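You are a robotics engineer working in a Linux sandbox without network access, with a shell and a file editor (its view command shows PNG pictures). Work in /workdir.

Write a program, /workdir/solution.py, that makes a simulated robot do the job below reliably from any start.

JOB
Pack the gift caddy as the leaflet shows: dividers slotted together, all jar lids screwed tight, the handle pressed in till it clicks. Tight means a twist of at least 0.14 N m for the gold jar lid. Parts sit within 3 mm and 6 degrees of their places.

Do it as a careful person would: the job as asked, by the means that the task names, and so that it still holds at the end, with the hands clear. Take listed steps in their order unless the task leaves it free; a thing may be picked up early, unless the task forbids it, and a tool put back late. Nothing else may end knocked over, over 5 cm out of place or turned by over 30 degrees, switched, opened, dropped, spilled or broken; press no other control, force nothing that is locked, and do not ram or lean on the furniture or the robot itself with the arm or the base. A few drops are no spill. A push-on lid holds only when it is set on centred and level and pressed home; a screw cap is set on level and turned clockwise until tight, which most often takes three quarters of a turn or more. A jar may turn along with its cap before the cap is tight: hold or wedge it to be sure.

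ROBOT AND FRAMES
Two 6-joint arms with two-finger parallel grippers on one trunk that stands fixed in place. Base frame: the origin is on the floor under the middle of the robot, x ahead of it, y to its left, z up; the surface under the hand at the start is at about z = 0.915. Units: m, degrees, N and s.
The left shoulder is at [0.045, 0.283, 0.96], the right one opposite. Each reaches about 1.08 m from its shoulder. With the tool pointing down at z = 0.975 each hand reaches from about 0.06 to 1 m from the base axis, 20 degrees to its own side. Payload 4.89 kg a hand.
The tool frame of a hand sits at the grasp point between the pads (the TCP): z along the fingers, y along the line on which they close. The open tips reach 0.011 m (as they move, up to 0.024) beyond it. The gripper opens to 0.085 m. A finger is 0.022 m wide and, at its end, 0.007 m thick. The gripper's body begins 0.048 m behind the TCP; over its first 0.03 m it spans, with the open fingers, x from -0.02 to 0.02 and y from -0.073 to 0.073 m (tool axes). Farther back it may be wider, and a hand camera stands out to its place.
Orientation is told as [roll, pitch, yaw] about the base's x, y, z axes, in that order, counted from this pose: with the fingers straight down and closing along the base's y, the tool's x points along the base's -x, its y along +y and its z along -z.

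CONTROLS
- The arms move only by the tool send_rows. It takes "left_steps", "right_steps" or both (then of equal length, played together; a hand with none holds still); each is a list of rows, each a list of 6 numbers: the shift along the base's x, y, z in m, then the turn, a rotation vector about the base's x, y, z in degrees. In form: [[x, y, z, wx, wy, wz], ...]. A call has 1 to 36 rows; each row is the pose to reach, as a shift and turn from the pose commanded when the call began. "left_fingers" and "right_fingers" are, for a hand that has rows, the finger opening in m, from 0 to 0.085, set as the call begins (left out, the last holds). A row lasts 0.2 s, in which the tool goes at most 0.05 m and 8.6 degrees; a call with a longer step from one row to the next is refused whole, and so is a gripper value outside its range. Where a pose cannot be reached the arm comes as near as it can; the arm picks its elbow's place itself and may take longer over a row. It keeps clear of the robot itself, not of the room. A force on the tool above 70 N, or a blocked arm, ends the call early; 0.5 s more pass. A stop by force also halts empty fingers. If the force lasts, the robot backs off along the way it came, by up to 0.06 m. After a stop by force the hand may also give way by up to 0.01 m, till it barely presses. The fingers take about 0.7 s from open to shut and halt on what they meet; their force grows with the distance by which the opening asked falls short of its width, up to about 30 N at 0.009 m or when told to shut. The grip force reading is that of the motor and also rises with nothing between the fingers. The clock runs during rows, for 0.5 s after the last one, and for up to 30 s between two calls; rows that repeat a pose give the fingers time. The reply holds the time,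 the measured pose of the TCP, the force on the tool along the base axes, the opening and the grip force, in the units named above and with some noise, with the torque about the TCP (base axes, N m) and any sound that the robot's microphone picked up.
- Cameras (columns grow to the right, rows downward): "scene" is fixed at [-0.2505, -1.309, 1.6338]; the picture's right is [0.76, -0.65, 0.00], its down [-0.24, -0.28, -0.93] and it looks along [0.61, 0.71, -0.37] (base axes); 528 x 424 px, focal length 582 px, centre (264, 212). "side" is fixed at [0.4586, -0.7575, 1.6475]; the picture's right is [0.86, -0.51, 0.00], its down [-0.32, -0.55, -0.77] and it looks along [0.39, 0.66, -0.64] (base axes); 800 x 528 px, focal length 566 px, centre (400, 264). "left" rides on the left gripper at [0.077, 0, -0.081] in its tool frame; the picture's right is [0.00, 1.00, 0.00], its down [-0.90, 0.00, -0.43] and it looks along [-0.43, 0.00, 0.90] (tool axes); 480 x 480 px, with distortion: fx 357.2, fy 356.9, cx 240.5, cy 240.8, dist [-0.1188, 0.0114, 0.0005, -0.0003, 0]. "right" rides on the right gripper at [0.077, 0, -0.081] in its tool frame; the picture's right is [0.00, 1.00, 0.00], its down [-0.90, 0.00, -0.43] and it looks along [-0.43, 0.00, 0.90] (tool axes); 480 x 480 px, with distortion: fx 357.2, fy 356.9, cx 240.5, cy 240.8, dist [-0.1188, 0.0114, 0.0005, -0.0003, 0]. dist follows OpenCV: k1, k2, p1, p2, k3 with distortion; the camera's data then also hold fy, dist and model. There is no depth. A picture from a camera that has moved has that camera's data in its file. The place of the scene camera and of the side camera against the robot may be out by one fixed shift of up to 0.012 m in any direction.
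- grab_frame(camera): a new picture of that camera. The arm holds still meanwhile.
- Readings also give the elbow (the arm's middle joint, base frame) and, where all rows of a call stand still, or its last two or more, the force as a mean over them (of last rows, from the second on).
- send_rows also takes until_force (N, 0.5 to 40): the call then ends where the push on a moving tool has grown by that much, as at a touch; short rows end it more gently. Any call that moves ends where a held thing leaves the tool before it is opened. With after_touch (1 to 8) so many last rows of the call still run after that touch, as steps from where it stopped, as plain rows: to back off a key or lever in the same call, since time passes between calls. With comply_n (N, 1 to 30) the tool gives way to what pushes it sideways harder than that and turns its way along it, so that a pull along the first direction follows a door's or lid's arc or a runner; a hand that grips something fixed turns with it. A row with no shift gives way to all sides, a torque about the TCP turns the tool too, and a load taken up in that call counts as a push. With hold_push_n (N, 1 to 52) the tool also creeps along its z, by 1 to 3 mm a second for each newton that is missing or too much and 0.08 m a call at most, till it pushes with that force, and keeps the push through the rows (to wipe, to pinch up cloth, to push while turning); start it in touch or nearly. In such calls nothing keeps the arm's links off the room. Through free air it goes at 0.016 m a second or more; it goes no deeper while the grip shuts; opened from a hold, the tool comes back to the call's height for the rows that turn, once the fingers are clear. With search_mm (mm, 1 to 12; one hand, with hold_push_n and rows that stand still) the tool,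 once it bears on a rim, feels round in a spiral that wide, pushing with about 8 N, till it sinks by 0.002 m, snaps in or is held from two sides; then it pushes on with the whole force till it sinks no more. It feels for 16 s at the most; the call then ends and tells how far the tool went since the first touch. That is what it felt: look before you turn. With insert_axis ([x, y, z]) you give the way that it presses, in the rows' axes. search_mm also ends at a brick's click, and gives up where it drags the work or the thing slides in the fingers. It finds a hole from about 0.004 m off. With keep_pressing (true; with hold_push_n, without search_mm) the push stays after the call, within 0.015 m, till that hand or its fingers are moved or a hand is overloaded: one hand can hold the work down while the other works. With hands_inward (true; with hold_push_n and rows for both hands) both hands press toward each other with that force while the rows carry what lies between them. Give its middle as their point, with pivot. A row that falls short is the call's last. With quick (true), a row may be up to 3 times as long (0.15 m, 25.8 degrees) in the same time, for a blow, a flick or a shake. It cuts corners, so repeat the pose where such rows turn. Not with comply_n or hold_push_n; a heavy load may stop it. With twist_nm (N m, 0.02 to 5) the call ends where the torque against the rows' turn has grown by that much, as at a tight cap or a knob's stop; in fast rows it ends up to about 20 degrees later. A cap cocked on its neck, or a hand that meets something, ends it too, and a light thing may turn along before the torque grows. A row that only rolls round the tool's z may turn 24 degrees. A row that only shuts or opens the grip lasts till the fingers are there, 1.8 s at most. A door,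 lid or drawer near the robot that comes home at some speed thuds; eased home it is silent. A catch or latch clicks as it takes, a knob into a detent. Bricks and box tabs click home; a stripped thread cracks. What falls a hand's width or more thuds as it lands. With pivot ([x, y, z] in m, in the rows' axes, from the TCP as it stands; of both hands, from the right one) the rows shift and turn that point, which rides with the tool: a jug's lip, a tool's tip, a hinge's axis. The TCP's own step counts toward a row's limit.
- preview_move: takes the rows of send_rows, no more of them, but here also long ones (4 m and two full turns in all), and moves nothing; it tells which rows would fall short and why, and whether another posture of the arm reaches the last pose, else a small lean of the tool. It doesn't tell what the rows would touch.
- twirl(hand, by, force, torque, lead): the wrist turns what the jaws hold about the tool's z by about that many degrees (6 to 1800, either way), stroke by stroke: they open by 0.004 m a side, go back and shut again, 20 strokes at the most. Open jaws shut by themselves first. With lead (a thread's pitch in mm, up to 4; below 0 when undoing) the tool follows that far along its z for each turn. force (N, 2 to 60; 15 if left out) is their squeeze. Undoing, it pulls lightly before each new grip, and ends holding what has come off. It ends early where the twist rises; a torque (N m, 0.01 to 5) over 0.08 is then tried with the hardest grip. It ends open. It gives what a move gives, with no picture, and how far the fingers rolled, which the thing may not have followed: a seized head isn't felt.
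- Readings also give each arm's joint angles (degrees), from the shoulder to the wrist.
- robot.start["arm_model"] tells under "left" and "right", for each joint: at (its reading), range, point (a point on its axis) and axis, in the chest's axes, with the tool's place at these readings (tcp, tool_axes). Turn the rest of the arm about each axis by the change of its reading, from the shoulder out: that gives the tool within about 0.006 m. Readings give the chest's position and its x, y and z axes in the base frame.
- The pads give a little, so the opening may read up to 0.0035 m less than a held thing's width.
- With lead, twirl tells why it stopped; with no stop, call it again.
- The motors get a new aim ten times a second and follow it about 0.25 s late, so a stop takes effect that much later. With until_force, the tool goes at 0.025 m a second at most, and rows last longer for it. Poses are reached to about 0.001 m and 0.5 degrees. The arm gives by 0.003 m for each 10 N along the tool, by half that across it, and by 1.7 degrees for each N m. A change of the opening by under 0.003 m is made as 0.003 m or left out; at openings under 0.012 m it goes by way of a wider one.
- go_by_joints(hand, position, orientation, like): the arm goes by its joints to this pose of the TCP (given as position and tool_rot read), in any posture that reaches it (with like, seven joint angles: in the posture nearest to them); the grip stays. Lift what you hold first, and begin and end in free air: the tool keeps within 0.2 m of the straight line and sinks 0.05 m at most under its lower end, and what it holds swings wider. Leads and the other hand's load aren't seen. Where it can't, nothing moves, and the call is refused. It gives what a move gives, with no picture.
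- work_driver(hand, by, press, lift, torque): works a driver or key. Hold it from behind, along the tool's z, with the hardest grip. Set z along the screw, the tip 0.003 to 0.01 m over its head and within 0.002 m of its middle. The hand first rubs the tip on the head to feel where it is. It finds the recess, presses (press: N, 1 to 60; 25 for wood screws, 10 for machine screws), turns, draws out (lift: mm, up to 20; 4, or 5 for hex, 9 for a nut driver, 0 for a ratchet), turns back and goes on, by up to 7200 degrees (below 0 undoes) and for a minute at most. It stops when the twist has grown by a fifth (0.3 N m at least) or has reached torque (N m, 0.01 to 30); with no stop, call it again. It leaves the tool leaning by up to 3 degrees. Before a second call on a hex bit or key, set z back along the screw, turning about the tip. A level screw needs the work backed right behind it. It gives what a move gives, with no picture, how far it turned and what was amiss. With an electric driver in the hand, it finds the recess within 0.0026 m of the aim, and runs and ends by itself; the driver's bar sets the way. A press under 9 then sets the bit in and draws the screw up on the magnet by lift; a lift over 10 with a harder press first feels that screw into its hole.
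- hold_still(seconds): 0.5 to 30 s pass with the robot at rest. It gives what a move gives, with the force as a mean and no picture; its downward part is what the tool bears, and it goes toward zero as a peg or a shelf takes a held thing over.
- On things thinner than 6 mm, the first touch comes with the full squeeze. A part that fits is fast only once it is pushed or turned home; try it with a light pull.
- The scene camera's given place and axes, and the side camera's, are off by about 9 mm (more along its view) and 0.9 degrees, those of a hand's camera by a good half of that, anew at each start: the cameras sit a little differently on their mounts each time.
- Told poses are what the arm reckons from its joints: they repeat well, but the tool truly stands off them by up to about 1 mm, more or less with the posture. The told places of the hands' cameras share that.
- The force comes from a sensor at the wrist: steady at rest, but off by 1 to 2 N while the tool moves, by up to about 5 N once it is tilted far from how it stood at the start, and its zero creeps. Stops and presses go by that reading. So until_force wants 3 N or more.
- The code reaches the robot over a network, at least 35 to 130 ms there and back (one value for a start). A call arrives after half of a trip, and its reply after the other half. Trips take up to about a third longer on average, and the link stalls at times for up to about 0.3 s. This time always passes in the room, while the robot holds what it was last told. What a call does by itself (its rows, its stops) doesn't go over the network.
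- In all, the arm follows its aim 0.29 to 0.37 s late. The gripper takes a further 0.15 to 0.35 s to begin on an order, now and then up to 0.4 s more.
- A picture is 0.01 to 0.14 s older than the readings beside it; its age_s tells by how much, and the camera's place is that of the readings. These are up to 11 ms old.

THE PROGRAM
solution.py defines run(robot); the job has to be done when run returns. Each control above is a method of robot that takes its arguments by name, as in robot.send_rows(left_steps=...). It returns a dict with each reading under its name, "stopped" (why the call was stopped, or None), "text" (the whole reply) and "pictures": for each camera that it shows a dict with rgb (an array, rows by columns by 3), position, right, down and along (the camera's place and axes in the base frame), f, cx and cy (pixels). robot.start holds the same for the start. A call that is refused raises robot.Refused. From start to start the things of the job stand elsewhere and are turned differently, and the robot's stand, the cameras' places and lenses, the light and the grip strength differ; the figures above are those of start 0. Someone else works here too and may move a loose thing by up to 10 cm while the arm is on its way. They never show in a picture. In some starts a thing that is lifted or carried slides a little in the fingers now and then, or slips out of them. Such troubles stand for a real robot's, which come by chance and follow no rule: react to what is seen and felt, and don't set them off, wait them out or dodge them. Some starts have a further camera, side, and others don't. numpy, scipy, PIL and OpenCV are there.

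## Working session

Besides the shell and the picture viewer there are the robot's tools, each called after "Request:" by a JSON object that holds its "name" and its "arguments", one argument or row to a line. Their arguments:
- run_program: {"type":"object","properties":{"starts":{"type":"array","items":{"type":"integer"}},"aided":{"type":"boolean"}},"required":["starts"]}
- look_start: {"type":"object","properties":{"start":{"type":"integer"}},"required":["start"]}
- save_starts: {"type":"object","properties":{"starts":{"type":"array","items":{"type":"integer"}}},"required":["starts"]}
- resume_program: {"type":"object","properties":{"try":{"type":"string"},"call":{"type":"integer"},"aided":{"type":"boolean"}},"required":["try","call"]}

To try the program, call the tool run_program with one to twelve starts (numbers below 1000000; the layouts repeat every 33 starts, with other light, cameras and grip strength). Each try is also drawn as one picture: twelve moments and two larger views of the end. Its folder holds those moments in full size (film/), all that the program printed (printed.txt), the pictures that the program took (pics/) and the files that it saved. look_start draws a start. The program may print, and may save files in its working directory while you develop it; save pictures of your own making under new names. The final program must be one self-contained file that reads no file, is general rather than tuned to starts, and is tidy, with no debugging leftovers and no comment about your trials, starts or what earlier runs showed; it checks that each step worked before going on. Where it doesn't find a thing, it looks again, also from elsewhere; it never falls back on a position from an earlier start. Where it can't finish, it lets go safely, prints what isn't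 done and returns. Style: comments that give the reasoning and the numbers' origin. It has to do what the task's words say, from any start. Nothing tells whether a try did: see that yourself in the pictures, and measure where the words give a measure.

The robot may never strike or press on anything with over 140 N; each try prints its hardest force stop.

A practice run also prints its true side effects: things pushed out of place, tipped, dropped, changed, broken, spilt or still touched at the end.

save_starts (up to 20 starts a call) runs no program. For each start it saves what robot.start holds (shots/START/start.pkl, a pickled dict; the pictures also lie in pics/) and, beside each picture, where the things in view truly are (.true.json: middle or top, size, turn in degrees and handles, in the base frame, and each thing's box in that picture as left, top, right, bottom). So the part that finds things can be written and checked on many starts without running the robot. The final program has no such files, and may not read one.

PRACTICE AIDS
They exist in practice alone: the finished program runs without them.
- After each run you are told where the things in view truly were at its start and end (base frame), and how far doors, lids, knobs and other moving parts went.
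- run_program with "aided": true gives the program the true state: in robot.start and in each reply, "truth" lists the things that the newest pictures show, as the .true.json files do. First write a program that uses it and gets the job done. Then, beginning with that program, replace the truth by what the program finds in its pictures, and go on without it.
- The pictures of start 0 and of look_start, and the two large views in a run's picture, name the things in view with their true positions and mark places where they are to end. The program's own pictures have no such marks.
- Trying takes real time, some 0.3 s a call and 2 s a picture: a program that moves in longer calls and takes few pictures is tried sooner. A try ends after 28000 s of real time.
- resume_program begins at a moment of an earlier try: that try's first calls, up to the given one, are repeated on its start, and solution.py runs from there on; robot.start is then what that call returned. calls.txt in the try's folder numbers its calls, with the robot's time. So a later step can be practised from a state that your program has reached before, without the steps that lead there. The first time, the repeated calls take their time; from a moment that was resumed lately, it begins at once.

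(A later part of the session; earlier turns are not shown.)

```bash
cd /workdir; ls; ls dev; wc -l dev/p*.py; cat build.sh
```

```text
build.sh
dev
dev_backup_017
dev_backup_019
dev_backup_021
dev_backup_024
dev_backup_027
dev_backup_030
dev_backup_032
dev_backup_033
lg.sh
pics
runs
shots
solution.py
start0
sum.sh
tmp
offline.py
p10_motion.py
p20_view.py
p30_shapes.py
p40_fit.py
p50_search.py
p60_parts.py
p70_scene.py
p80_hands.py
p90_job.py
x0.py
x1.py
x10.py
x11.py
x12.py
x2.py
x3.py
x4.py
x5.py
x6.py
x7.py
x8.py
x9.py
x_base.py
x_collect.py
z_dev.py
   309 dev/p10_motion.py
   193 dev/p20_view.py
   157 dev/p30_shapes.py
   115 dev/p40_fit.py
   152 dev/p50_search.py
   161 dev/p60_parts.py
   317 dev/p70_scene.py
   262 dev/p80_hands.py
   279 dev/p90_job.py
  1945 total
#!/bin/bash
# build.sh [final | LAST [RESUME] [EXTRA]]
cd /workdir
if [ "$1" = final ]; then cat dev/p[0-9]*.py | grep -v -E '^\s*(say|note)\(' | python -c "import sys,re;print(re.sub(r'\n{4,}','\n\n\n',sys.stdin.read()).strip())" > solution.py; else
(cat dev/p[0-9]*.py; echo "LAST=${1:-99}; RESUME='$2'"; cat dev/z_dev.py; [ -n "$3" ] && cat $3) > solution.py; fi
python -c "import ast;ast.parse(open('solution.py').read())"
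```

```bash
cd /workdir; cat dev/p70_scene.py
```

```text
# ---------------------------------------------------------------------------------------------
# Knowing where things are
# ---------------------------------------------------------------------------------------------

AREA = (0.42, -0.78), (1.06, 0.86)      # the part of the counter within the arms' reach
WORK_SPOT = vec(0.585, 0.03, COUNTER)   # where both arms reach all of the caddy with the hand upright
CLEAR = 0.60        # rating that no fit with edges mistaken for each other reaches
ANGLES = (0, 0), (15, 8), (-15, 4)      # each new search looks from further round, and more steeply
OVER_ALL = COUNTER + 0.175              # TCP level at which the finger tips clear the caddy's uprights


def look_pose(target, yaw, dip, distance):
    """Tool pose whose camera looks at the target along a bearing, `dip` degrees below level."""
    R = tool(yaw, (64.5 - dip) * heading(yaw - 90))
    return Pose(target - R @ (distance * CAMERA_ALONG + CAMERA_AT), R)


class Scene:
    """The two arms, the parts, and all the looking that keeps the parts' poses up to date."""

    def __init__(self, robot):
        self.link = Link(robot)
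        self.arms = {name: Arm(self.link, name) for name in ("left", "right")}
        self.caddy, self.parts = caddy_part(), leaflet_parts()
        self.overviews = 0

    def other(self, arm):
        return self.arms["right" if arm.name == "left" else "left"]

    def known(self, but=None):
        return [part for part in [self.caddy, *self.parts] if part.pose is not None and part is not but]

    def covers(self, part, at):
        """What may hide some of the part at a pose: (shape, pose) of its neighbours and its contents."""
        others = [(o.shape, at @ part.pose.inverse @ o.pose if part is self.caddy and o.packed else o.pose)
                  for o in self.known(part)]
        return [(shape, pose) for shape, pose in others
                if np.linalg.norm(pose.p - at.p) < (0.3 if CADDY in (shape, part.shape) else 0.16)]

    def hand_cover(self, arm):
        return hand_shape(round(1000 * arm.width)), arm.pose

    def set_caddy(self, pose):
        for part in self.parts:
            if part.packed:
                part.pose = pose @ self.caddy.pose.inverse @ part.pose
        self.caddy.pose = pose

    def rise(self, arm):
        if arm.p[2] < OVER_ALL - 0.002:
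            arm.go(arm.within_reach(arm.pose.moved((OVER_ALL - arm.p[2]) * UP)))

    def arm_for(self, spot):
        return self.arms["left" if spot[1] > WORK_SPOT[1] else "right"]

    def stand_aside(self, arm):
        if arm.pose.gap(arm.aside)[0] > 0.01:
            self.rise(arm)
            arm.go(arm.aside, fingers=OPEN)

    def watch(self, arm, spot):
        """Sets an idle arm's camera where it sees a spot of the caddy from the side, with its
        fingers 0.17 m short of it: out of the way of a hand that works there."""
        goal = look_pose(vec(spot[0], spot[1], COUNTER + 0.075), -arm.side * 52, 32, 0.36)
        if arm.pose.gap(goal)[0] > 0.01:
            self.rise(arm)
            arm.go(goal, fingers=OPEN)

    def calibrate(self, arm):
        """Finds the camera's place on its mount from five views of the bare counter. Turning the
        hand shows the sideways errors, shifting it that of the height, leaning it those of tilt."""
        for x, y in ((0.58, 0.25), (0.56, 0.12), (0.55, 0.33)):
            views = []
            for dx, dy, z, R in ((0, 0, 1.10, tool(90)), (0, -0.06, 1.09, tool(0)), (0, 0.06, 1.09, tool(0)),
                                 (-0.06, 0, 1.09, tool(0, (0, -20, 0))), (0, 0, 1.10, tool(-90))):
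                arm.go(Pose([x + dx, arm.side * y + dy, z], R), fingers=OPEN)
                views.append(arm.picture())
            mount, misfit, matches = solve_mount(views)
            if misfit < 0.0003 and matches > 100:       # sound matches agree to about 0.1 mm
                arm.mount, arm.gain = mount, counter_gain(views)
                return
        raise Trouble(f"the {arm.name} camera could not be calibrated")

    def overview(self):
        """Views of the whole counter, near and far, and each time from other angles."""
        swing, steeper = ANGLES[self.overviews % 3]
        self.overviews += 1
        views = []
        for arm in self.arms.values():
            self.rise(arm)
            self.stand_aside(self.other(arm))
            for x, y, yaw, dip in ((0.66, 0.02, -10, 66), (0.84, 0.08, -15, 58), (0.88, 0.27, 0, 62),
                                   (0.88, 0.42, 20, 58), (0.80, 0.55, 15, 62), (0.64, 0.36, 0, 66)):
                pose = look_pose(vec(x, arm.side * y, COUNTER), arm.side * (yaw + swing), dip + steeper, 0.46)
                arm.go(arm.within_reach(pose), fingers=OPEN)
                views.append(arm.picture())
        return views

    def rate(self, part, pose, views, spread, reaches=(6, 4, 2, 2), more=(), frame=None):
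        """Fits the part near a pose. The rating is high only if both edges and colour agree."""
        views = [v for v in views if np.linalg.norm(v.p - pose.p) < SIGHT]
        covers = self.covers(part, pose) + list(more)
        pose, support = fit(part.shape, pose, views, spread, covers, reaches, frame)
        if part is self.caddy and part.done:    # filled, it shows little but shadow; its many edges suffice
            return pose, support ** 2
        share = colour_share(part.shape, part.colour, pose, views, covers) if views else 0.0
        return pose, support ** 2 * np.sqrt(min(share / 0.4, 1))

    def rate_widely(self, part, pose, views, spread, more=(), frame=None, tries=24):
        """The same from many first guesses, scattered as widely as `spread` says, for a part that
        may be farther off than one fit reaches. It ends at the first clear match."""
        scatter = np.random.default_rng(0).normal(size=(tries, 6)) * spread
        best, each = (pose, 0.0), 0.6 * vec(*spread)
        for x in [np.zeros(6), *scatter]:
            guess = varied(pose, frame or Pose(pose(part.shape.middle)), x)
            best = max(best, self.rate(part, guess, views, each, (8, 5, 3, 2), more, frame), key=lambda f: f[1])
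            if best[1] > CLEAR:
                break
        return self.rate(part, best[0], views, each, (3, 2, 2), more, frame)

    def confirm(self, arm, part, view, spread, more=()):
        """Fits a part near where it should be in a hand's view; None if it is not there. A lamp
        mirrored in its top can spoil a view, so a poor one is repeated from 5 cm aside."""
        here, least = arm.aim, 0.26 if part.shape is LID else 0.19      # an empty spot stays under that
        pose, rating = self.rate_widely(part, part.pose, [view], spread, more, tries=12)
        if rating < 1.4 * least:
            note(part, pose, rating, "poor")
            arm.go(here.moved(vec(-0.05, 0, 0.03)))
            second = self.rate_widely(part, part.pose, [arm.picture()], spread, more, tries=12)
            pose, rating = max((pose, rating), second, key=lambda f: f[1])
            arm.go(here)
        note(part, pose, rating, "packed" if part.packed else "hover")
        return pose if rating > least else None

    def taken(self, part, pose):
        """Whether the part would cut into another known one there, as a look-alike does."""
        inner = pose(0.3 * part.shape.middle + 0.7 * part.shape.faces[::5])
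        others = [o for o in self.known(part) if o is not part.jar and not (part is self.caddy and o.packed)]
        return (any(np.linalg.norm(pose.p - p) < 0.01 for p in part.mirages)
                or any(np.mean(o.shape.distance(o.pose.local(inner)) < 0.002) > 0.15 for o in others
                       if np.linalg.norm(o.pose.p - pose.p) < 0.3))

    def search(self, part, maps):
        """For each way in which the part usually lies, the best-rated place in the maps that no
        other known part takes up."""
        # Between the counter and the board, a fit reaches either level.
        level, slack, tilt = (COUNTER, 0.001, 0.2) if part is self.caddy else ((COUNTER + BOARD) / 2, 0.004, 0.5)
        for rest in part.rests():
            step = np.degrees(0.005 / np.linalg.norm(rest(part.shape.faces)[:, :2], axis=1).max())
            period = 360 if 1 < rest.tilt < 179 else min(part.period, 180)
            yaws = np.arange(0, period, step) if period else [0]        # the ends miss by 2.5 mm at most
            guesses = maps.likely(part.shape, part.colour, rest.moved(level * UP), yaws)
            found = [self.rate(part, guess, maps.views, (0.004, 0.004, slack, tilt, tilt, 3))
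                     for guess in itertools.islice((g for g in guesses if not self.taken(part, g)), 14)]
            pose, rating = max((f for f in found if not self.taken(part, f[0])), key=lambda f: f[1], default=(None, 0))
            if part.shape is LID and 0.1 < rating < CLEAR:      # it may lean on the tray's edge
                pose, rating = self.rate_widely(part, pose, maps.views, (0.003, 0.003, 0.003, 12, 12, 1))
            if pose is not None:
                yield pose
            if rating > 1.3 * part.enough and not part.handled:
                break

    def search_fallen(self, part, views, spot):
        """The likeliest poses round a spot for a part that may lean on something or lie on top of it."""
        near = [o for o in self.known(part) if np.linalg.norm(o.pose.p - spot) < 0.3]
        blind = [view.without(o.pose(o.shape.hull) for o in near if o.colour == part.colour) for view in views]
        guesses = tumbled(part.shape, part.colour, blind, spot, [(o.shape, o.pose) for o in near])
        rng, swing = np.random.default_rng(0), np.degrees(0.006 / part.shape.radius)

        def judged(guess):
            pose, rating = self.rate(part, guess, views, (0.005, 0.005, 0.005, swing, swing, swing), (8, 5, 3, 2))
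            return self.evidence(part, pose, rating, views), pose

        # Labels and shade leave the colour's guess up to 35 degrees off, with one face right at
        # best. So the six best are swung about their corners at random, and keep what fits better.
        best = sorted(map(judged, itertools.islice(guesses, 30)), key=lambda b: -b[0])[:6]
        for _ in range(30):
            best = [max(b, judged(b[1].turned(rng.normal(size=3) * 1.5 * swing, b[1](rng.choice(part.shape.hull)))),
                        key=lambda b: b[0]) for b in best]
        return [pose for _, pose in best]

    def evidence(self, part, pose, rating, views):
        """Ranks rival poses of a part by how much outline the pictures bear out, beyond the third
        that any pose gets by chance. A part stays aslant or aloft only on something, and that
        is seldom a thing not known."""
        hull = pose(np.r_[part.body.hull, part.body.faces])
        if hull[:, 2].min() < COUNTER - 0.006 or self.taken(part, pose):
            return -np.inf
        level = np.abs(pose.R[2]).max() > 0.99 if part.period else abs(wrap(pose.tilt, 90)) < 8
        if not (level and hull[:, 2].min() < BOARD + 0.005):
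            propped = any(o.body.distance(o.pose.local(hull)).min() < 0.005 for o in self.known(part))
            rating *= 0.9 if propped else 0.65
        pixels = [view.project(pose(shown_edges(part.shape, pose, view, self.covers(part, pose))[0]))
                  for view in views if np.linalg.norm(view.p - pose.p) < SIGHT]
        return sum(len(np.unique(np.round(p / 3), axis=0)) for p in pixels) * (np.sqrt(rating) - 0.35)

    def grounded(self, part, pose, views):
        """Refits a part with what the pictures tell least well taken as known: what is nearly level
        is level (leaning on a 9 mm edge tips a lid by 11 degrees or more), and stands on the counter
        or the board. Heights come out up to 4 mm too low, which is not held against the rating."""
        if part.slim or part is self.caddy:
            pose = lengthwise(part.shape, pose, views, self.covers(part, pose), 0.04)
        if not part.period and 7 < pose.tilt < 173:     # a round part's x axis may as well be the level one
            pose = pose @ Pose(np.zeros(3), about_z(bearing(pose.R[2]) + 90))
        top = max([*pose.R.T, *-pose.R.T], key=lambda axis: axis[2])
        if top[2] > np.cos(np.radians(7)):
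            pose = pose.turned(np.degrees(np.cross(top, UP)), pose(part.shape.middle))
            low = part.lowest(pose)
            if low < BOARD + 0.005:
                pose = pose.moved(((COUNTER if low < COUNTER + 0.003 else BOARD) - low) * UP)
                pose = self.rate(part, pose, views, (0.002, 0.002, 0.0001, 0.02, 0.02, 1), (3, 2, 2))[0]
                return pose, self.rate(part, pose, views, (0.001, 0.001, 0.001, 0.02, 0.02, 1), (3, 2, 2))[1]
        return self.rate(part, pose, views, (0.002, 0.002, 0.002, 2, 2, 2), (3, 2, 2))

    def likeliest(self, part, poses, views):
        """The best of some rival poses, with its rating. The handle is alike on top and beneath."""
        found = [self.grounded(part, pose, views) for pose in poses if part.shape is not HANDLE or pose.tilt < 135]
        say("rivals", [(round(float(r), 2), round(p.tilt), round(max(self.evidence(part, p, r, views), -99))) for p, r in found])
        return max(found, key=lambda f: self.evidence(part, *f, views), default=(None, 0))

    def locate(self, part, maps, spot=None):
        """Searches the maps for the part, and for any pose round a spot where it may have fallen.
        Takes note of it, and tells whether it was there."""
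        views, poses = maps.views, list(self.search(part, maps))
        if part.handled and part is not self.caddy:     # it may have fallen right onto its seat
            spread = 0.002, 0.002, 0.003, *[np.degrees(0.002 / part.shape.radius)] * 3
            poses.append(self.rate_widely(part, self.caddy.pose @ part.seat, views, spread, tries=8)[0])
        plain = any(self.grounded(part, pose, views)[1] > 0.75 for pose in poses if spot is not None)
        if spot is not None and part is not self.caddy and not plain:
            poses += self.search_fallen(part, views, spot)
        if part.handled and part is not self.caddy:     # it may have fallen end over end
            poses += [part.reversed(pose) for pose in poses]
        pose, rating = self.likeliest(part, poses, views)
        if pose is not None and part is not self.caddy and (part.handled or pose.tilt > 45):
            # Its two ends look much alike, so both ways round get a close fit before it is settled.
            spread = 0.003, 0.003, 0.002, *[np.degrees(0.003 / part.shape.radius)] * 3
            rivals = [self.rate_widely(part, guess, views, spread)[0] for guess in (pose, part.reversed(pose))]
            pose, rating = self.likeliest(part, [pose, *rivals], views)
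        note(part, pose, rating)
        pose = pose if rating > part.enough * (0.7 if part.missed else 1) else None
        if pose is not None and part is self.caddy:
            pose = self.heart_first(pose, maps.views)
        if pose is not None and part is self.caddy and part.pose is not None:
            self.set_caddy(pose)
        elif pose is not None:
            part.pose = pose
        part.sure = pose is not None
        return part.sure

    def heart_first(self, pose, views):
        """The caddy's shape is the same both ways round; the heart tells which is its front.
        Once that is settled, it is taken to have turned the shorter way."""
        flipped = pose @ Pose(np.zeros(3), about_z(180))
        if self.caddy.done:
            return min(pose, flipped, key=lambda p: p.gap(self.caddy.pose)[1])
        here, there = heart_share(pose, views), heart_share(flipped, views)
        turned = (there or 0) > max(here or 0, 0.4) or (there is None and here is not None and here < 0.1)
        return flipped if turned else pose

    def survey(self):
        """Searches the whole counter for all that is missing. Plain, large things come first, so
        that their edges are not taken for those of a divider or the handle."""
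        maps = Maps(self.overview(), *AREA)
        for part in sorted([self.caddy, *self.parts], key=lambda part: part.slim):
            if not (part.sure or part.packed):
                part.missed = not self.locate(part, maps)

    def find(self, part):
        """Looks for a part that is not where it was thought to be: first round its last place,
        from three sides, then over the whole counter."""
        part.sure = False
        if part.pose is not None:
            last = part.pose(part.shape.middle) * [1, 1, 0] + COUNTER * UP
            arm = self.arm_for(last)
            self.rise(arm)
            self.stand_aside(self.other(arm))
            views, (more, steeper) = [], ANGLES[(self.overviews - 1) % 3]
            for swing, dip in ((-40, 58), (0, 74), (40, 58)):
                pose = look_pose(last + 0.03 * UP, bearing(last - arm.shoulder) + swing + more, dip + steeper, 0.37)
                arm.go(arm.within_reach(pose), fingers=OPEN)
                views.append(arm.picture())
            part.mirages = [p for p in part.mirages if p is not part.pose.p]
            if self.locate(part, Maps(views, last[:2] - 0.16, last[:2] + 0.16), last):      # moves go up to 0.1 m
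                return
            part.mirages.append(part.pose.p)
        self.survey()
        if not part.sure:
            raise Trouble(f"the {part.name} is not to be found")

    def see_caddy(self, arm, spot, both):
        """Renews the caddy's pose from the working hand's view, so that the arm's own errors drop
        out, and gives the views. The other hand looks too if asked or if the first is in doubt.
        The arms disagree by about 1 mm, so its camera is moved to where it sees the same pose."""
        caddy, own = self.caddy, arm.picture()
        spread, reaches = (0.002, 0.002, 0.0008, 0.1, 0.1, 0.5), (8, 5, 3, 2, 2, 2)
        pose, own_rating = self.rate(caddy, caddy.pose, [own], spread, reaches)
        note(caddy, pose, own_rating, "own")
        if own_rating > 0.4 and not both:       # shifted lengthwise, it would still have half its edges in line
            self.set_caddy(pose)
            return [own]
        self.watch(self.other(arm), spot)
        side = self.other(arm).picture()
        for searched in (False, True):
            seen, side_rating = self.rate(caddy, caddy.pose, [side], spread, reaches, [self.hand_cover(arm)])
            pose, own_rating = self.rate(caddy, seen, [own], spread, reaches)
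            note(caddy, seen, side_rating, "side")
            if max(side_rating, own_rating) > (0.2 if searched else 0.33):
                break
            if searched or not self.locate(caddy, Maps([own, side], pose.p[:2] - 0.13, pose.p[:2] + 0.13)):
                caddy.sure = False
                raise Trouble("the caddy is not where it was")
        self.set_caddy(pose if own_rating > 0.25 else seen)
        if side_rating > 0.25:
            side.move(caddy.pose @ seen.inverse)
        side.weight = 0.5
        return [own, side]
```

```bash
cd /workdir; cat dev/p80_hands.py
```

```text
# ---------------------------------------------------------------------------------------------
# Taking, carrying and setting down
# ---------------------------------------------------------------------------------------------

LOW = BOARD + 0.025         # a load this high passes the board's clips and the tray's edge
WRIST = vec(0, 0, -0.08)    # the widest part of the hand, in the tool frame
TIGHT = 35.0                # the cost of a plan whose fingers have to push something 6 mm aside

Plan = namedtuple("Plan", "arm hold goal")


class Hands(Scene):
    def obstacles(self, *but):
        return np.concatenate([np.zeros((0, 3))] + [o.solid() for o in self.known() if o not in but])

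    def room(self, arm, pose, width, points, floor=COUNTER):
        """Distance from the hand and the wrist at a pose to the nearest of the points, or 4 mm more
        than to the floor, whose height is known well. The wrist's housing is 0.066 m in radius."""
        hand = hand_shape(round(1000 * width))
        near = pose.local(points[np.linalg.norm(points - pose([0, 0, -0.05]), axis=1) < 0.135])
        gaps = [pose(hand.hull)[:, 2].min() - floor + 0.004, *hand.distance(near)]
        for end in arm.posture(pose)[2] if slant(pose) > 30 else ():
            gaps.append(np.linalg.norm(points - end, axis=1).min(initial=end[2] - COUNTER) - 0.066 - 0.015)
        return min(gaps)

    def crowding(self, *args):
        """A cost that starts where less than 6 mm of room are left."""
        return (max(0.006 - self.room(*args), 0) / 0.002) ** 2

    def plan(self, part, holds, goals, arms=None, limit=TIGHT):
        """Chooses the arm, the hold and one of the part's equivalent goals: within reach, as upright
        as may be, and with room for the hand both where it is taken and where it is let go.
        Gives None if that costs more than the limit."""
        points, floor = self.obstacles(part, part.jar), min(part.lowest(part.pose), BOARD)
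        takes, ends = [], {}
        for arm, hold in itertools.product(arms or self.arms.values(), holds):
            at = part.pose @ hold.pose
            if slant(at) < 65.5 and arm.reaches(at) and arm.reaches(at.moved(0.025 * UP)):
                shy = sum(12 * np.exp(-np.sum((at(WRIST) - p) ** 2) / 0.05 ** 2) for p in part.blocked)
                awkward = (arm.posture(at)[1] / 100) ** 2 + (4 * at.R[2, 1]) ** 2 + 3 * (arm is not self.arm_for(at.p))
                takes.append((hold.cost + shy + awkward + slant(at) / 8, arm, hold))
        best = limit, None, None, None
        downs = np.array([goal.R[2] for goal in goals])
        for cost, arm, hold in sorted(takes, key=lambda take: take[0]):
            if cost < best[0]:
                cost += self.crowding(arm, part.pose @ hold.pose, hold.width + 0.016, points, floor)
            if cost >= best[0]:
                continue
            # Only a part that is handed over ends up in a level hand.
            for k in np.flatnonzero(downs @ hold.pose.R[:, 2] < (0.1 if holds is part.passes else -0.5)):
                at = goals[k] @ hold.pose
                key = arm.name, *np.round(at.p, 3), *np.round(at.R.ravel(), 2)     # round parts repeat them
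                if key not in ends:
                    reached = arm.reaches(at) and arm.reaches(at.moved(0.1 * UP))
                    ends[key] = ((arm.posture(at)[1] / 130) ** 2 + (slant(at) / 30) ** 2
                                 + self.crowding(arm, at, hold.width + 0.006, points) if reached else np.inf)
                best = min(best, (cost + ends[key], arm, hold, goals[k]), key=lambda b: b[0])
        say(best[1] and ("plan", part.name, round(best[0], 2), best[1].name, np.round(np.r_[yaw_and_lean((part.pose @ best[2].pose).R)]), np.round(np.r_[yaw_and_lean((best[3] @ best[2].pose).R)]), round(best[3].tilt)))
        return Plan(*best[1:]) if best[1] else None

    def travel(self, arm, goal, fingers=None):
        """Takes the empty hand up, across and down."""
        if np.linalg.norm((goal.p - arm.p)[:2]) > 0.01 or arm.aim.gap(goal)[1] > 10:
            self.rise(arm)
            arm.go(arm.within_reach(goal.moved(max(OVER_ALL - goal.p[2], 0) * UP)), fingers=fingers)
        if arm.aim.gap(goal)[0] > 0.001 or arm.aim.gap(goal)[1] > 1:
            arm.go(goal, fingers=fingers)

    def carry(self, arm, place, by=None):
        """Takes the load to a place, by way of another if one is given, and only as high as the
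        things on the way call for, so that a slip would be a short fall."""
        part, points = arm.load, self.obstacles(arm.load)
        goal, turned = place @ arm.held.inverse, (by or place) @ arm.held.inverse

        def at_height(pose, z):
            return arm.within_reach(Pose([*pose.p[:2], z], pose.R))

        def clear(pose):
            at = pose @ arm.held
            near = at.local(points[np.linalg.norm(points - at(part.body.middle), axis=1) < part.body.radius + 0.02])
            return (part.body.distance(near) > 0.012).all() and self.room(arm, pose, arm.gripped, points, BOARD) > 0.008

        def needed(pose):
            z = pose.p[2] + LOW - part.lowest(pose @ arm.held)
            while not clear(at_height(pose, z)) and z < OVER_ALL + 0.08:
                z += 0.005
            return z

        # It turns only after a third of the way, clear of what stands behind the parts.
        stops = [arm.aim, arm.aim.moved((turned.p - arm.aim.p) / 3), turned] + [goal] * (by is not None)
        stops = [Pose([*stop.p[:2], arm.aim.p[2]], stop.R) for stop in stops]
        track = [arm.aim] + [pose for a, b in zip(stops, stops[1:]) for pose in arm.line(a, b, step=0.025)]
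        heights = [needed(pose) for pose in track]
        corners = [arm.aim, *[at_height(pose, max(heights[max(k - 1, 0):k + 2])) for k, pose in enumerate(track)], goal]
        poses = []
        for a, b in zip(corners, corners[1:]):
            steep = abs(a.p[2] - b.p[2]) > 0.012
            poses += arm.line(a, b, step=0.016) if steep or a.gap(b)[1] > 8 or a.gap(b)[0] > 0.04 else [b]
        arm.arrive(goal, arm.follow(poses))

    def grip(self, arm, part, hold):
        """Comes down on the part along the fingers and shuts them."""
        at, down = part.pose @ hold.pose, part.pose.R @ hold.pose.R[:, 2]
        # A flat divider leaves the tips only 3 mm, so they feel for what it lies on. With one end
        # on the board, that may be 9 mm from where the pictures put it.
        flat = part.slim and any(hold is edge for edge in part.passes)
        last = at.moved(-0.01 * flat * down)
        arm.fingers(hold.width + 0.016)
        if arm.feel(at.moved(-0.025 * down), 0.02, 5) is not None or (arm.feel(last, 0.004) or 0) > 0.002:
            part.blocked.append(at(WRIST))
            raise Trouble(f"the way to the {part.name} is blocked")
        if flat:
            late = tip_reach(hold.width) - tip_reach(hold.width + 0.016)        # what they stretch by in shutting
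            arm.feel(at.moved((late + 0.012) * down), 0.001)
            say("floor", (arm.p - at.p) * 1000)
            arm.go(arm.pose.moved(-(late - 0.0005) * down))
        # Asking for 9 mm less gives the full squeeze; an edge gets the least there is.
        asked = max(hold.width - (0.004 if flat else 0.012), 0)
        arm.gripped = arm.fingers(asked)
        say("grip", part.name, arm.gripped, "t", self.link.reply["t"])
        if not max(hold.width - 0.0045, asked + 0.0012) < arm.gripped < hold.width + 0.003:
            arm.fingers(hold.width + 0.016)
            part.blocked.append(at(WRIST))
            raise Trouble(f"the {part.name} could not be gripped")
        arm.load, arm.held, part.origin = part, arm.pose.inverse @ part.pose, part.pose
        # The pads draw the part into their middle and square to them.
        square = hold.pose.inverse
        if any(hold is usual for usual in part.holds) and part.shape is HANDLE:
            square = Pose(square.p * [1, 0, 1], tool(yaw_and_lean(hold.pose.R)[0]).T)
        arm.held = square.moved((arm.held.p - square.p) * [0, 0, not flat])

    def take(self, part, plan, giver=None):
        """Grips the part as planned, after a fresh look at it."""
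        if plan is None:
            raise Trouble(f"there is no room to take the {part.name}")
        arm, hold, _ = plan
        if not giver and (part.pose.p - self.other(arm).p)[1] * arm.side < 0.3:
            self.stand_aside(self.other(arm))
        at = part.pose @ hold.pose
        over = at.moved(max(0.1, OVER_ALL - 0.025 - at.p[2]) * UP)
        self.travel(arm, arm.within_reach(over.moved(-0.025 * at.R[:, 2] * [1, 1, 0])), hold.width + 0.016)
        # One view tells height and tilt poorly, so these are kept unless the part leans on something.
        rise, tilt = (0.0002, 0.05) if np.abs(part.pose.R[2]).max() > 0.9995 else (0.002, 3)
        if giver:
            pose = self.confirm(arm, part, arm.picture(), (0.005, 0.005, rise, tilt, tilt, 4), [self.hand_cover(giver)])
        else:
            pose = self.confirm(arm, part, arm.picture(), (0.003, 0.003, rise, tilt, tilt, 2))
        if pose is None:
            raise Trouble(f"the {part.name} is not where it was")
        if part.slim and pose.tilt < 35:
            pose = pose.moved((part.pose.p - pose.p) @ pose.R[:, 0] * pose.R[:, 0])     # nor does it show its ends well
        part.pose = pose
        self.grip(arm, part, hold)
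        part.mirages, part.blocked = [], []
        return plan

    def release(self, arm):
        """Opens the fingers by 3 mm a side, which fits between the packed parts, and backs off."""
        arm.let_go(max(arm.gripped + 0.007, 0.014))
        arm.go(arm.pose.moved(-0.025 * arm.R[:, 2]), step=0.01)

    def set_down(self, arm, place):
        """Sets the load down on the counter or the board and lets go of it there."""
        self.carry(arm, place.moved((LOW + 0.005 - COUNTER) * UP))
        goal = place @ arm.held.inverse
        spare = goal(hand_shape(round(1000 * arm.gripped)).hull)[:, 2].min() - COUNTER - 0.002
        if arm.feel(goal.moved(max(0.006, -spare) * UP), 0.005) is None:
            arm.feel(goal.moved(max(-0.012, -spare) * UP), 0.0015)
        self.release(arm)
        self.rise(arm)

    def see_load(self, arm, views):
        """Measures how the load sits in the hand. The pads leave it free only to slide between
        them and to swing about the line on which they close. The pictures tell that to about
        2 mm and 2.5 degrees (1 degree for a long part), so less than that counts as nothing."""
        part, more = arm.load, [self.hand_cover(arm)]
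        pads = Pose(arm.pose([0, 0, tip_reach(arm.width) - 0.007]), arm.R)
        pose, rating = self.rate_widely(part, part.pose, views, (0.001, 0.0003, 0.005, 0.1, 6, 0.1), more, pads, 12)
        if part.slim:
            pose = lengthwise(part.shape, pose, views, self.covers(part, pose) + more, 0.012)
        if rating < 0.12:
            raise Trouble(f"the {part.name} does not sit right in the hand")
        change = pose @ part.pose.inverse
        (x, _, z), swing = pads.local(change(pads.p)), rotvec(change.R) @ arm.R[:, 1]
        say("held", part.name, f"r={rating:.2f}", np.round([1000 * x, 1000 * z, swing], 1))
        if abs(swing) > (1.3 if part.slim else 3.5) or np.hypot(x, z) > 0.003:
            part.pose = varied(part.pose, pads, vec(x, 0, z, 0, swing, 0))
        elif part.slim:
            part.pose = varied(part.pose, pads, vec(x, 0, z, 0, 0, 0))
        note(part, part.pose, rating, "held")
        arm.held = arm.pose.inverse @ part.pose

    def free_spot(self, arm, part):
        """The nearest place with room all round on the arm's side of the bare strip of counter."""
        points = self.obstacles(part)
        spots = [vec(x, arm.side * y, COUNTER) for x in (0.56, 0.62) for y in (0.26, 0.32, 0.38)]
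        return min(spots, key=lambda spot: np.linalg.norm(spot - part.pose.p)
                   + 10 * max(0.1 - np.linalg.norm(points - spot, axis=1).min(), 0))

    def set_right(self, part):
        """Sets a part that cannot be packed as it lies on its foot at a free spot. The hand turns it
        by 120 degrees at most, so from upside down it is laid or toppled onto its side first, and
        a lid is only brought to where there is room to take it for a hand-over."""
        nearer = self.arm_for(part.pose.p)
        halfway = {LID: (180,), HANDLE: (45,), LONG: (30, 150), SHORT: (30, 150)}.get(part.shape, (90,))
        for angle, arm in itertools.product((0, *halfway), (nearer, self.other(nearer))):
            spot = self.free_spot(arm, part) + 0.008 * UP * bool(angle)
            goals = [Pose(spot, about_z(yaw)) @ part.tipped(angle) @ spin
                     for yaw in range(0, 360, 20) for spin in part.spins()[:None if angle % 180 else 1]]
            plan = self.plan(part, part.rescues, goals, [arm])
            if plan:
                break
        arm, _, goal = self.take(part, plan)
        self.set_down(arm, goal)
        if angle:
            self.find(part)
        else:
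            part.pose = Pose([*part.pose.p[:2], COUNTER], about_z(part.pose.yaw))

    def meetings(self, part, giver):
        """Where a part is handed over: beside the caddy, within reach of the taking hand from above,
        and high enough for the wrist of the giving hand, which is level, to clear the counter.
        A lid that lay upside down is still tipped by 40 degrees there, toward the taking arm."""
        if part.slim:       # the second place brings a hold on its far end within the giver's reach
            meetings = [Pose([0.57, -giver.side * y, 1.10], about_z(90)) for y in (0.2, 0.16)]
        else:
            meetings = [Pose([0.57, giver.side * 0.2, 1.10], about_z(-giver.side * 55) @ turn([0, 40, 0]))]
        return [meeting @ spin for meeting in meetings for spin in part.spins()]

    def hand_over(self, part, plan, goals):
        """Turns a flat divider or a lid that lies upside down further than one hand can."""
        giver, _, meeting = self.take(part, plan)
        level = meeting @ giver.held.inverse
        self.stand_aside(self.other(giver))
        self.carry(giver, Pose(level.p, tool(yaw_and_lean(level.R)[0])) @ giver.held)
        giver.go(level)
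        # The taking fingers close across the giving ones, and on a divider's other half.
        given = part.pose.inverse @ giver.pose
        holds = [hold for hold in part.holds if abs(hold.pose.R[:, 1] @ given.R[:, 1]) < 0.2
                 and (not part.slim or hold.pose.p[0] * np.sign(given.p[0]) < -0.02)]
        plan = self.take(part, self.plan(part, holds, goals, [self.other(giver)]), giver)
        giver.let_go(giver.gripped + 0.018)
        giver.go(giver.aim.moved(-0.08 * giver.R[:, 2]), step=0.02)
        giver.go(Pose(giver.aim.p + [0, giver.side * 0.3, 0.08], giver.aim.R))
        self.stand_aside(giver)
        part.origin = Pose(self.free_spot(plan.arm, part), about_z(part.pose.yaw))
        return plan

    def pick_up(self, part, goals):
        """Gets the part into a hand the right way up for one of the goals, however it lies."""
        for _ in range(3):
            plan, giver = self.plan(part, part.holds, goals), self.arm_for(part.pose.p)
            if plan:
                break
            if part.passes and part.pose.tilt > 60:
                plan = self.plan(part, part.passes, self.meetings(part, giver), [giver])
            if plan:
                return self.hand_over(part, plan, goals)
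            self.set_right(part)
        return self.take(part, plan)
```

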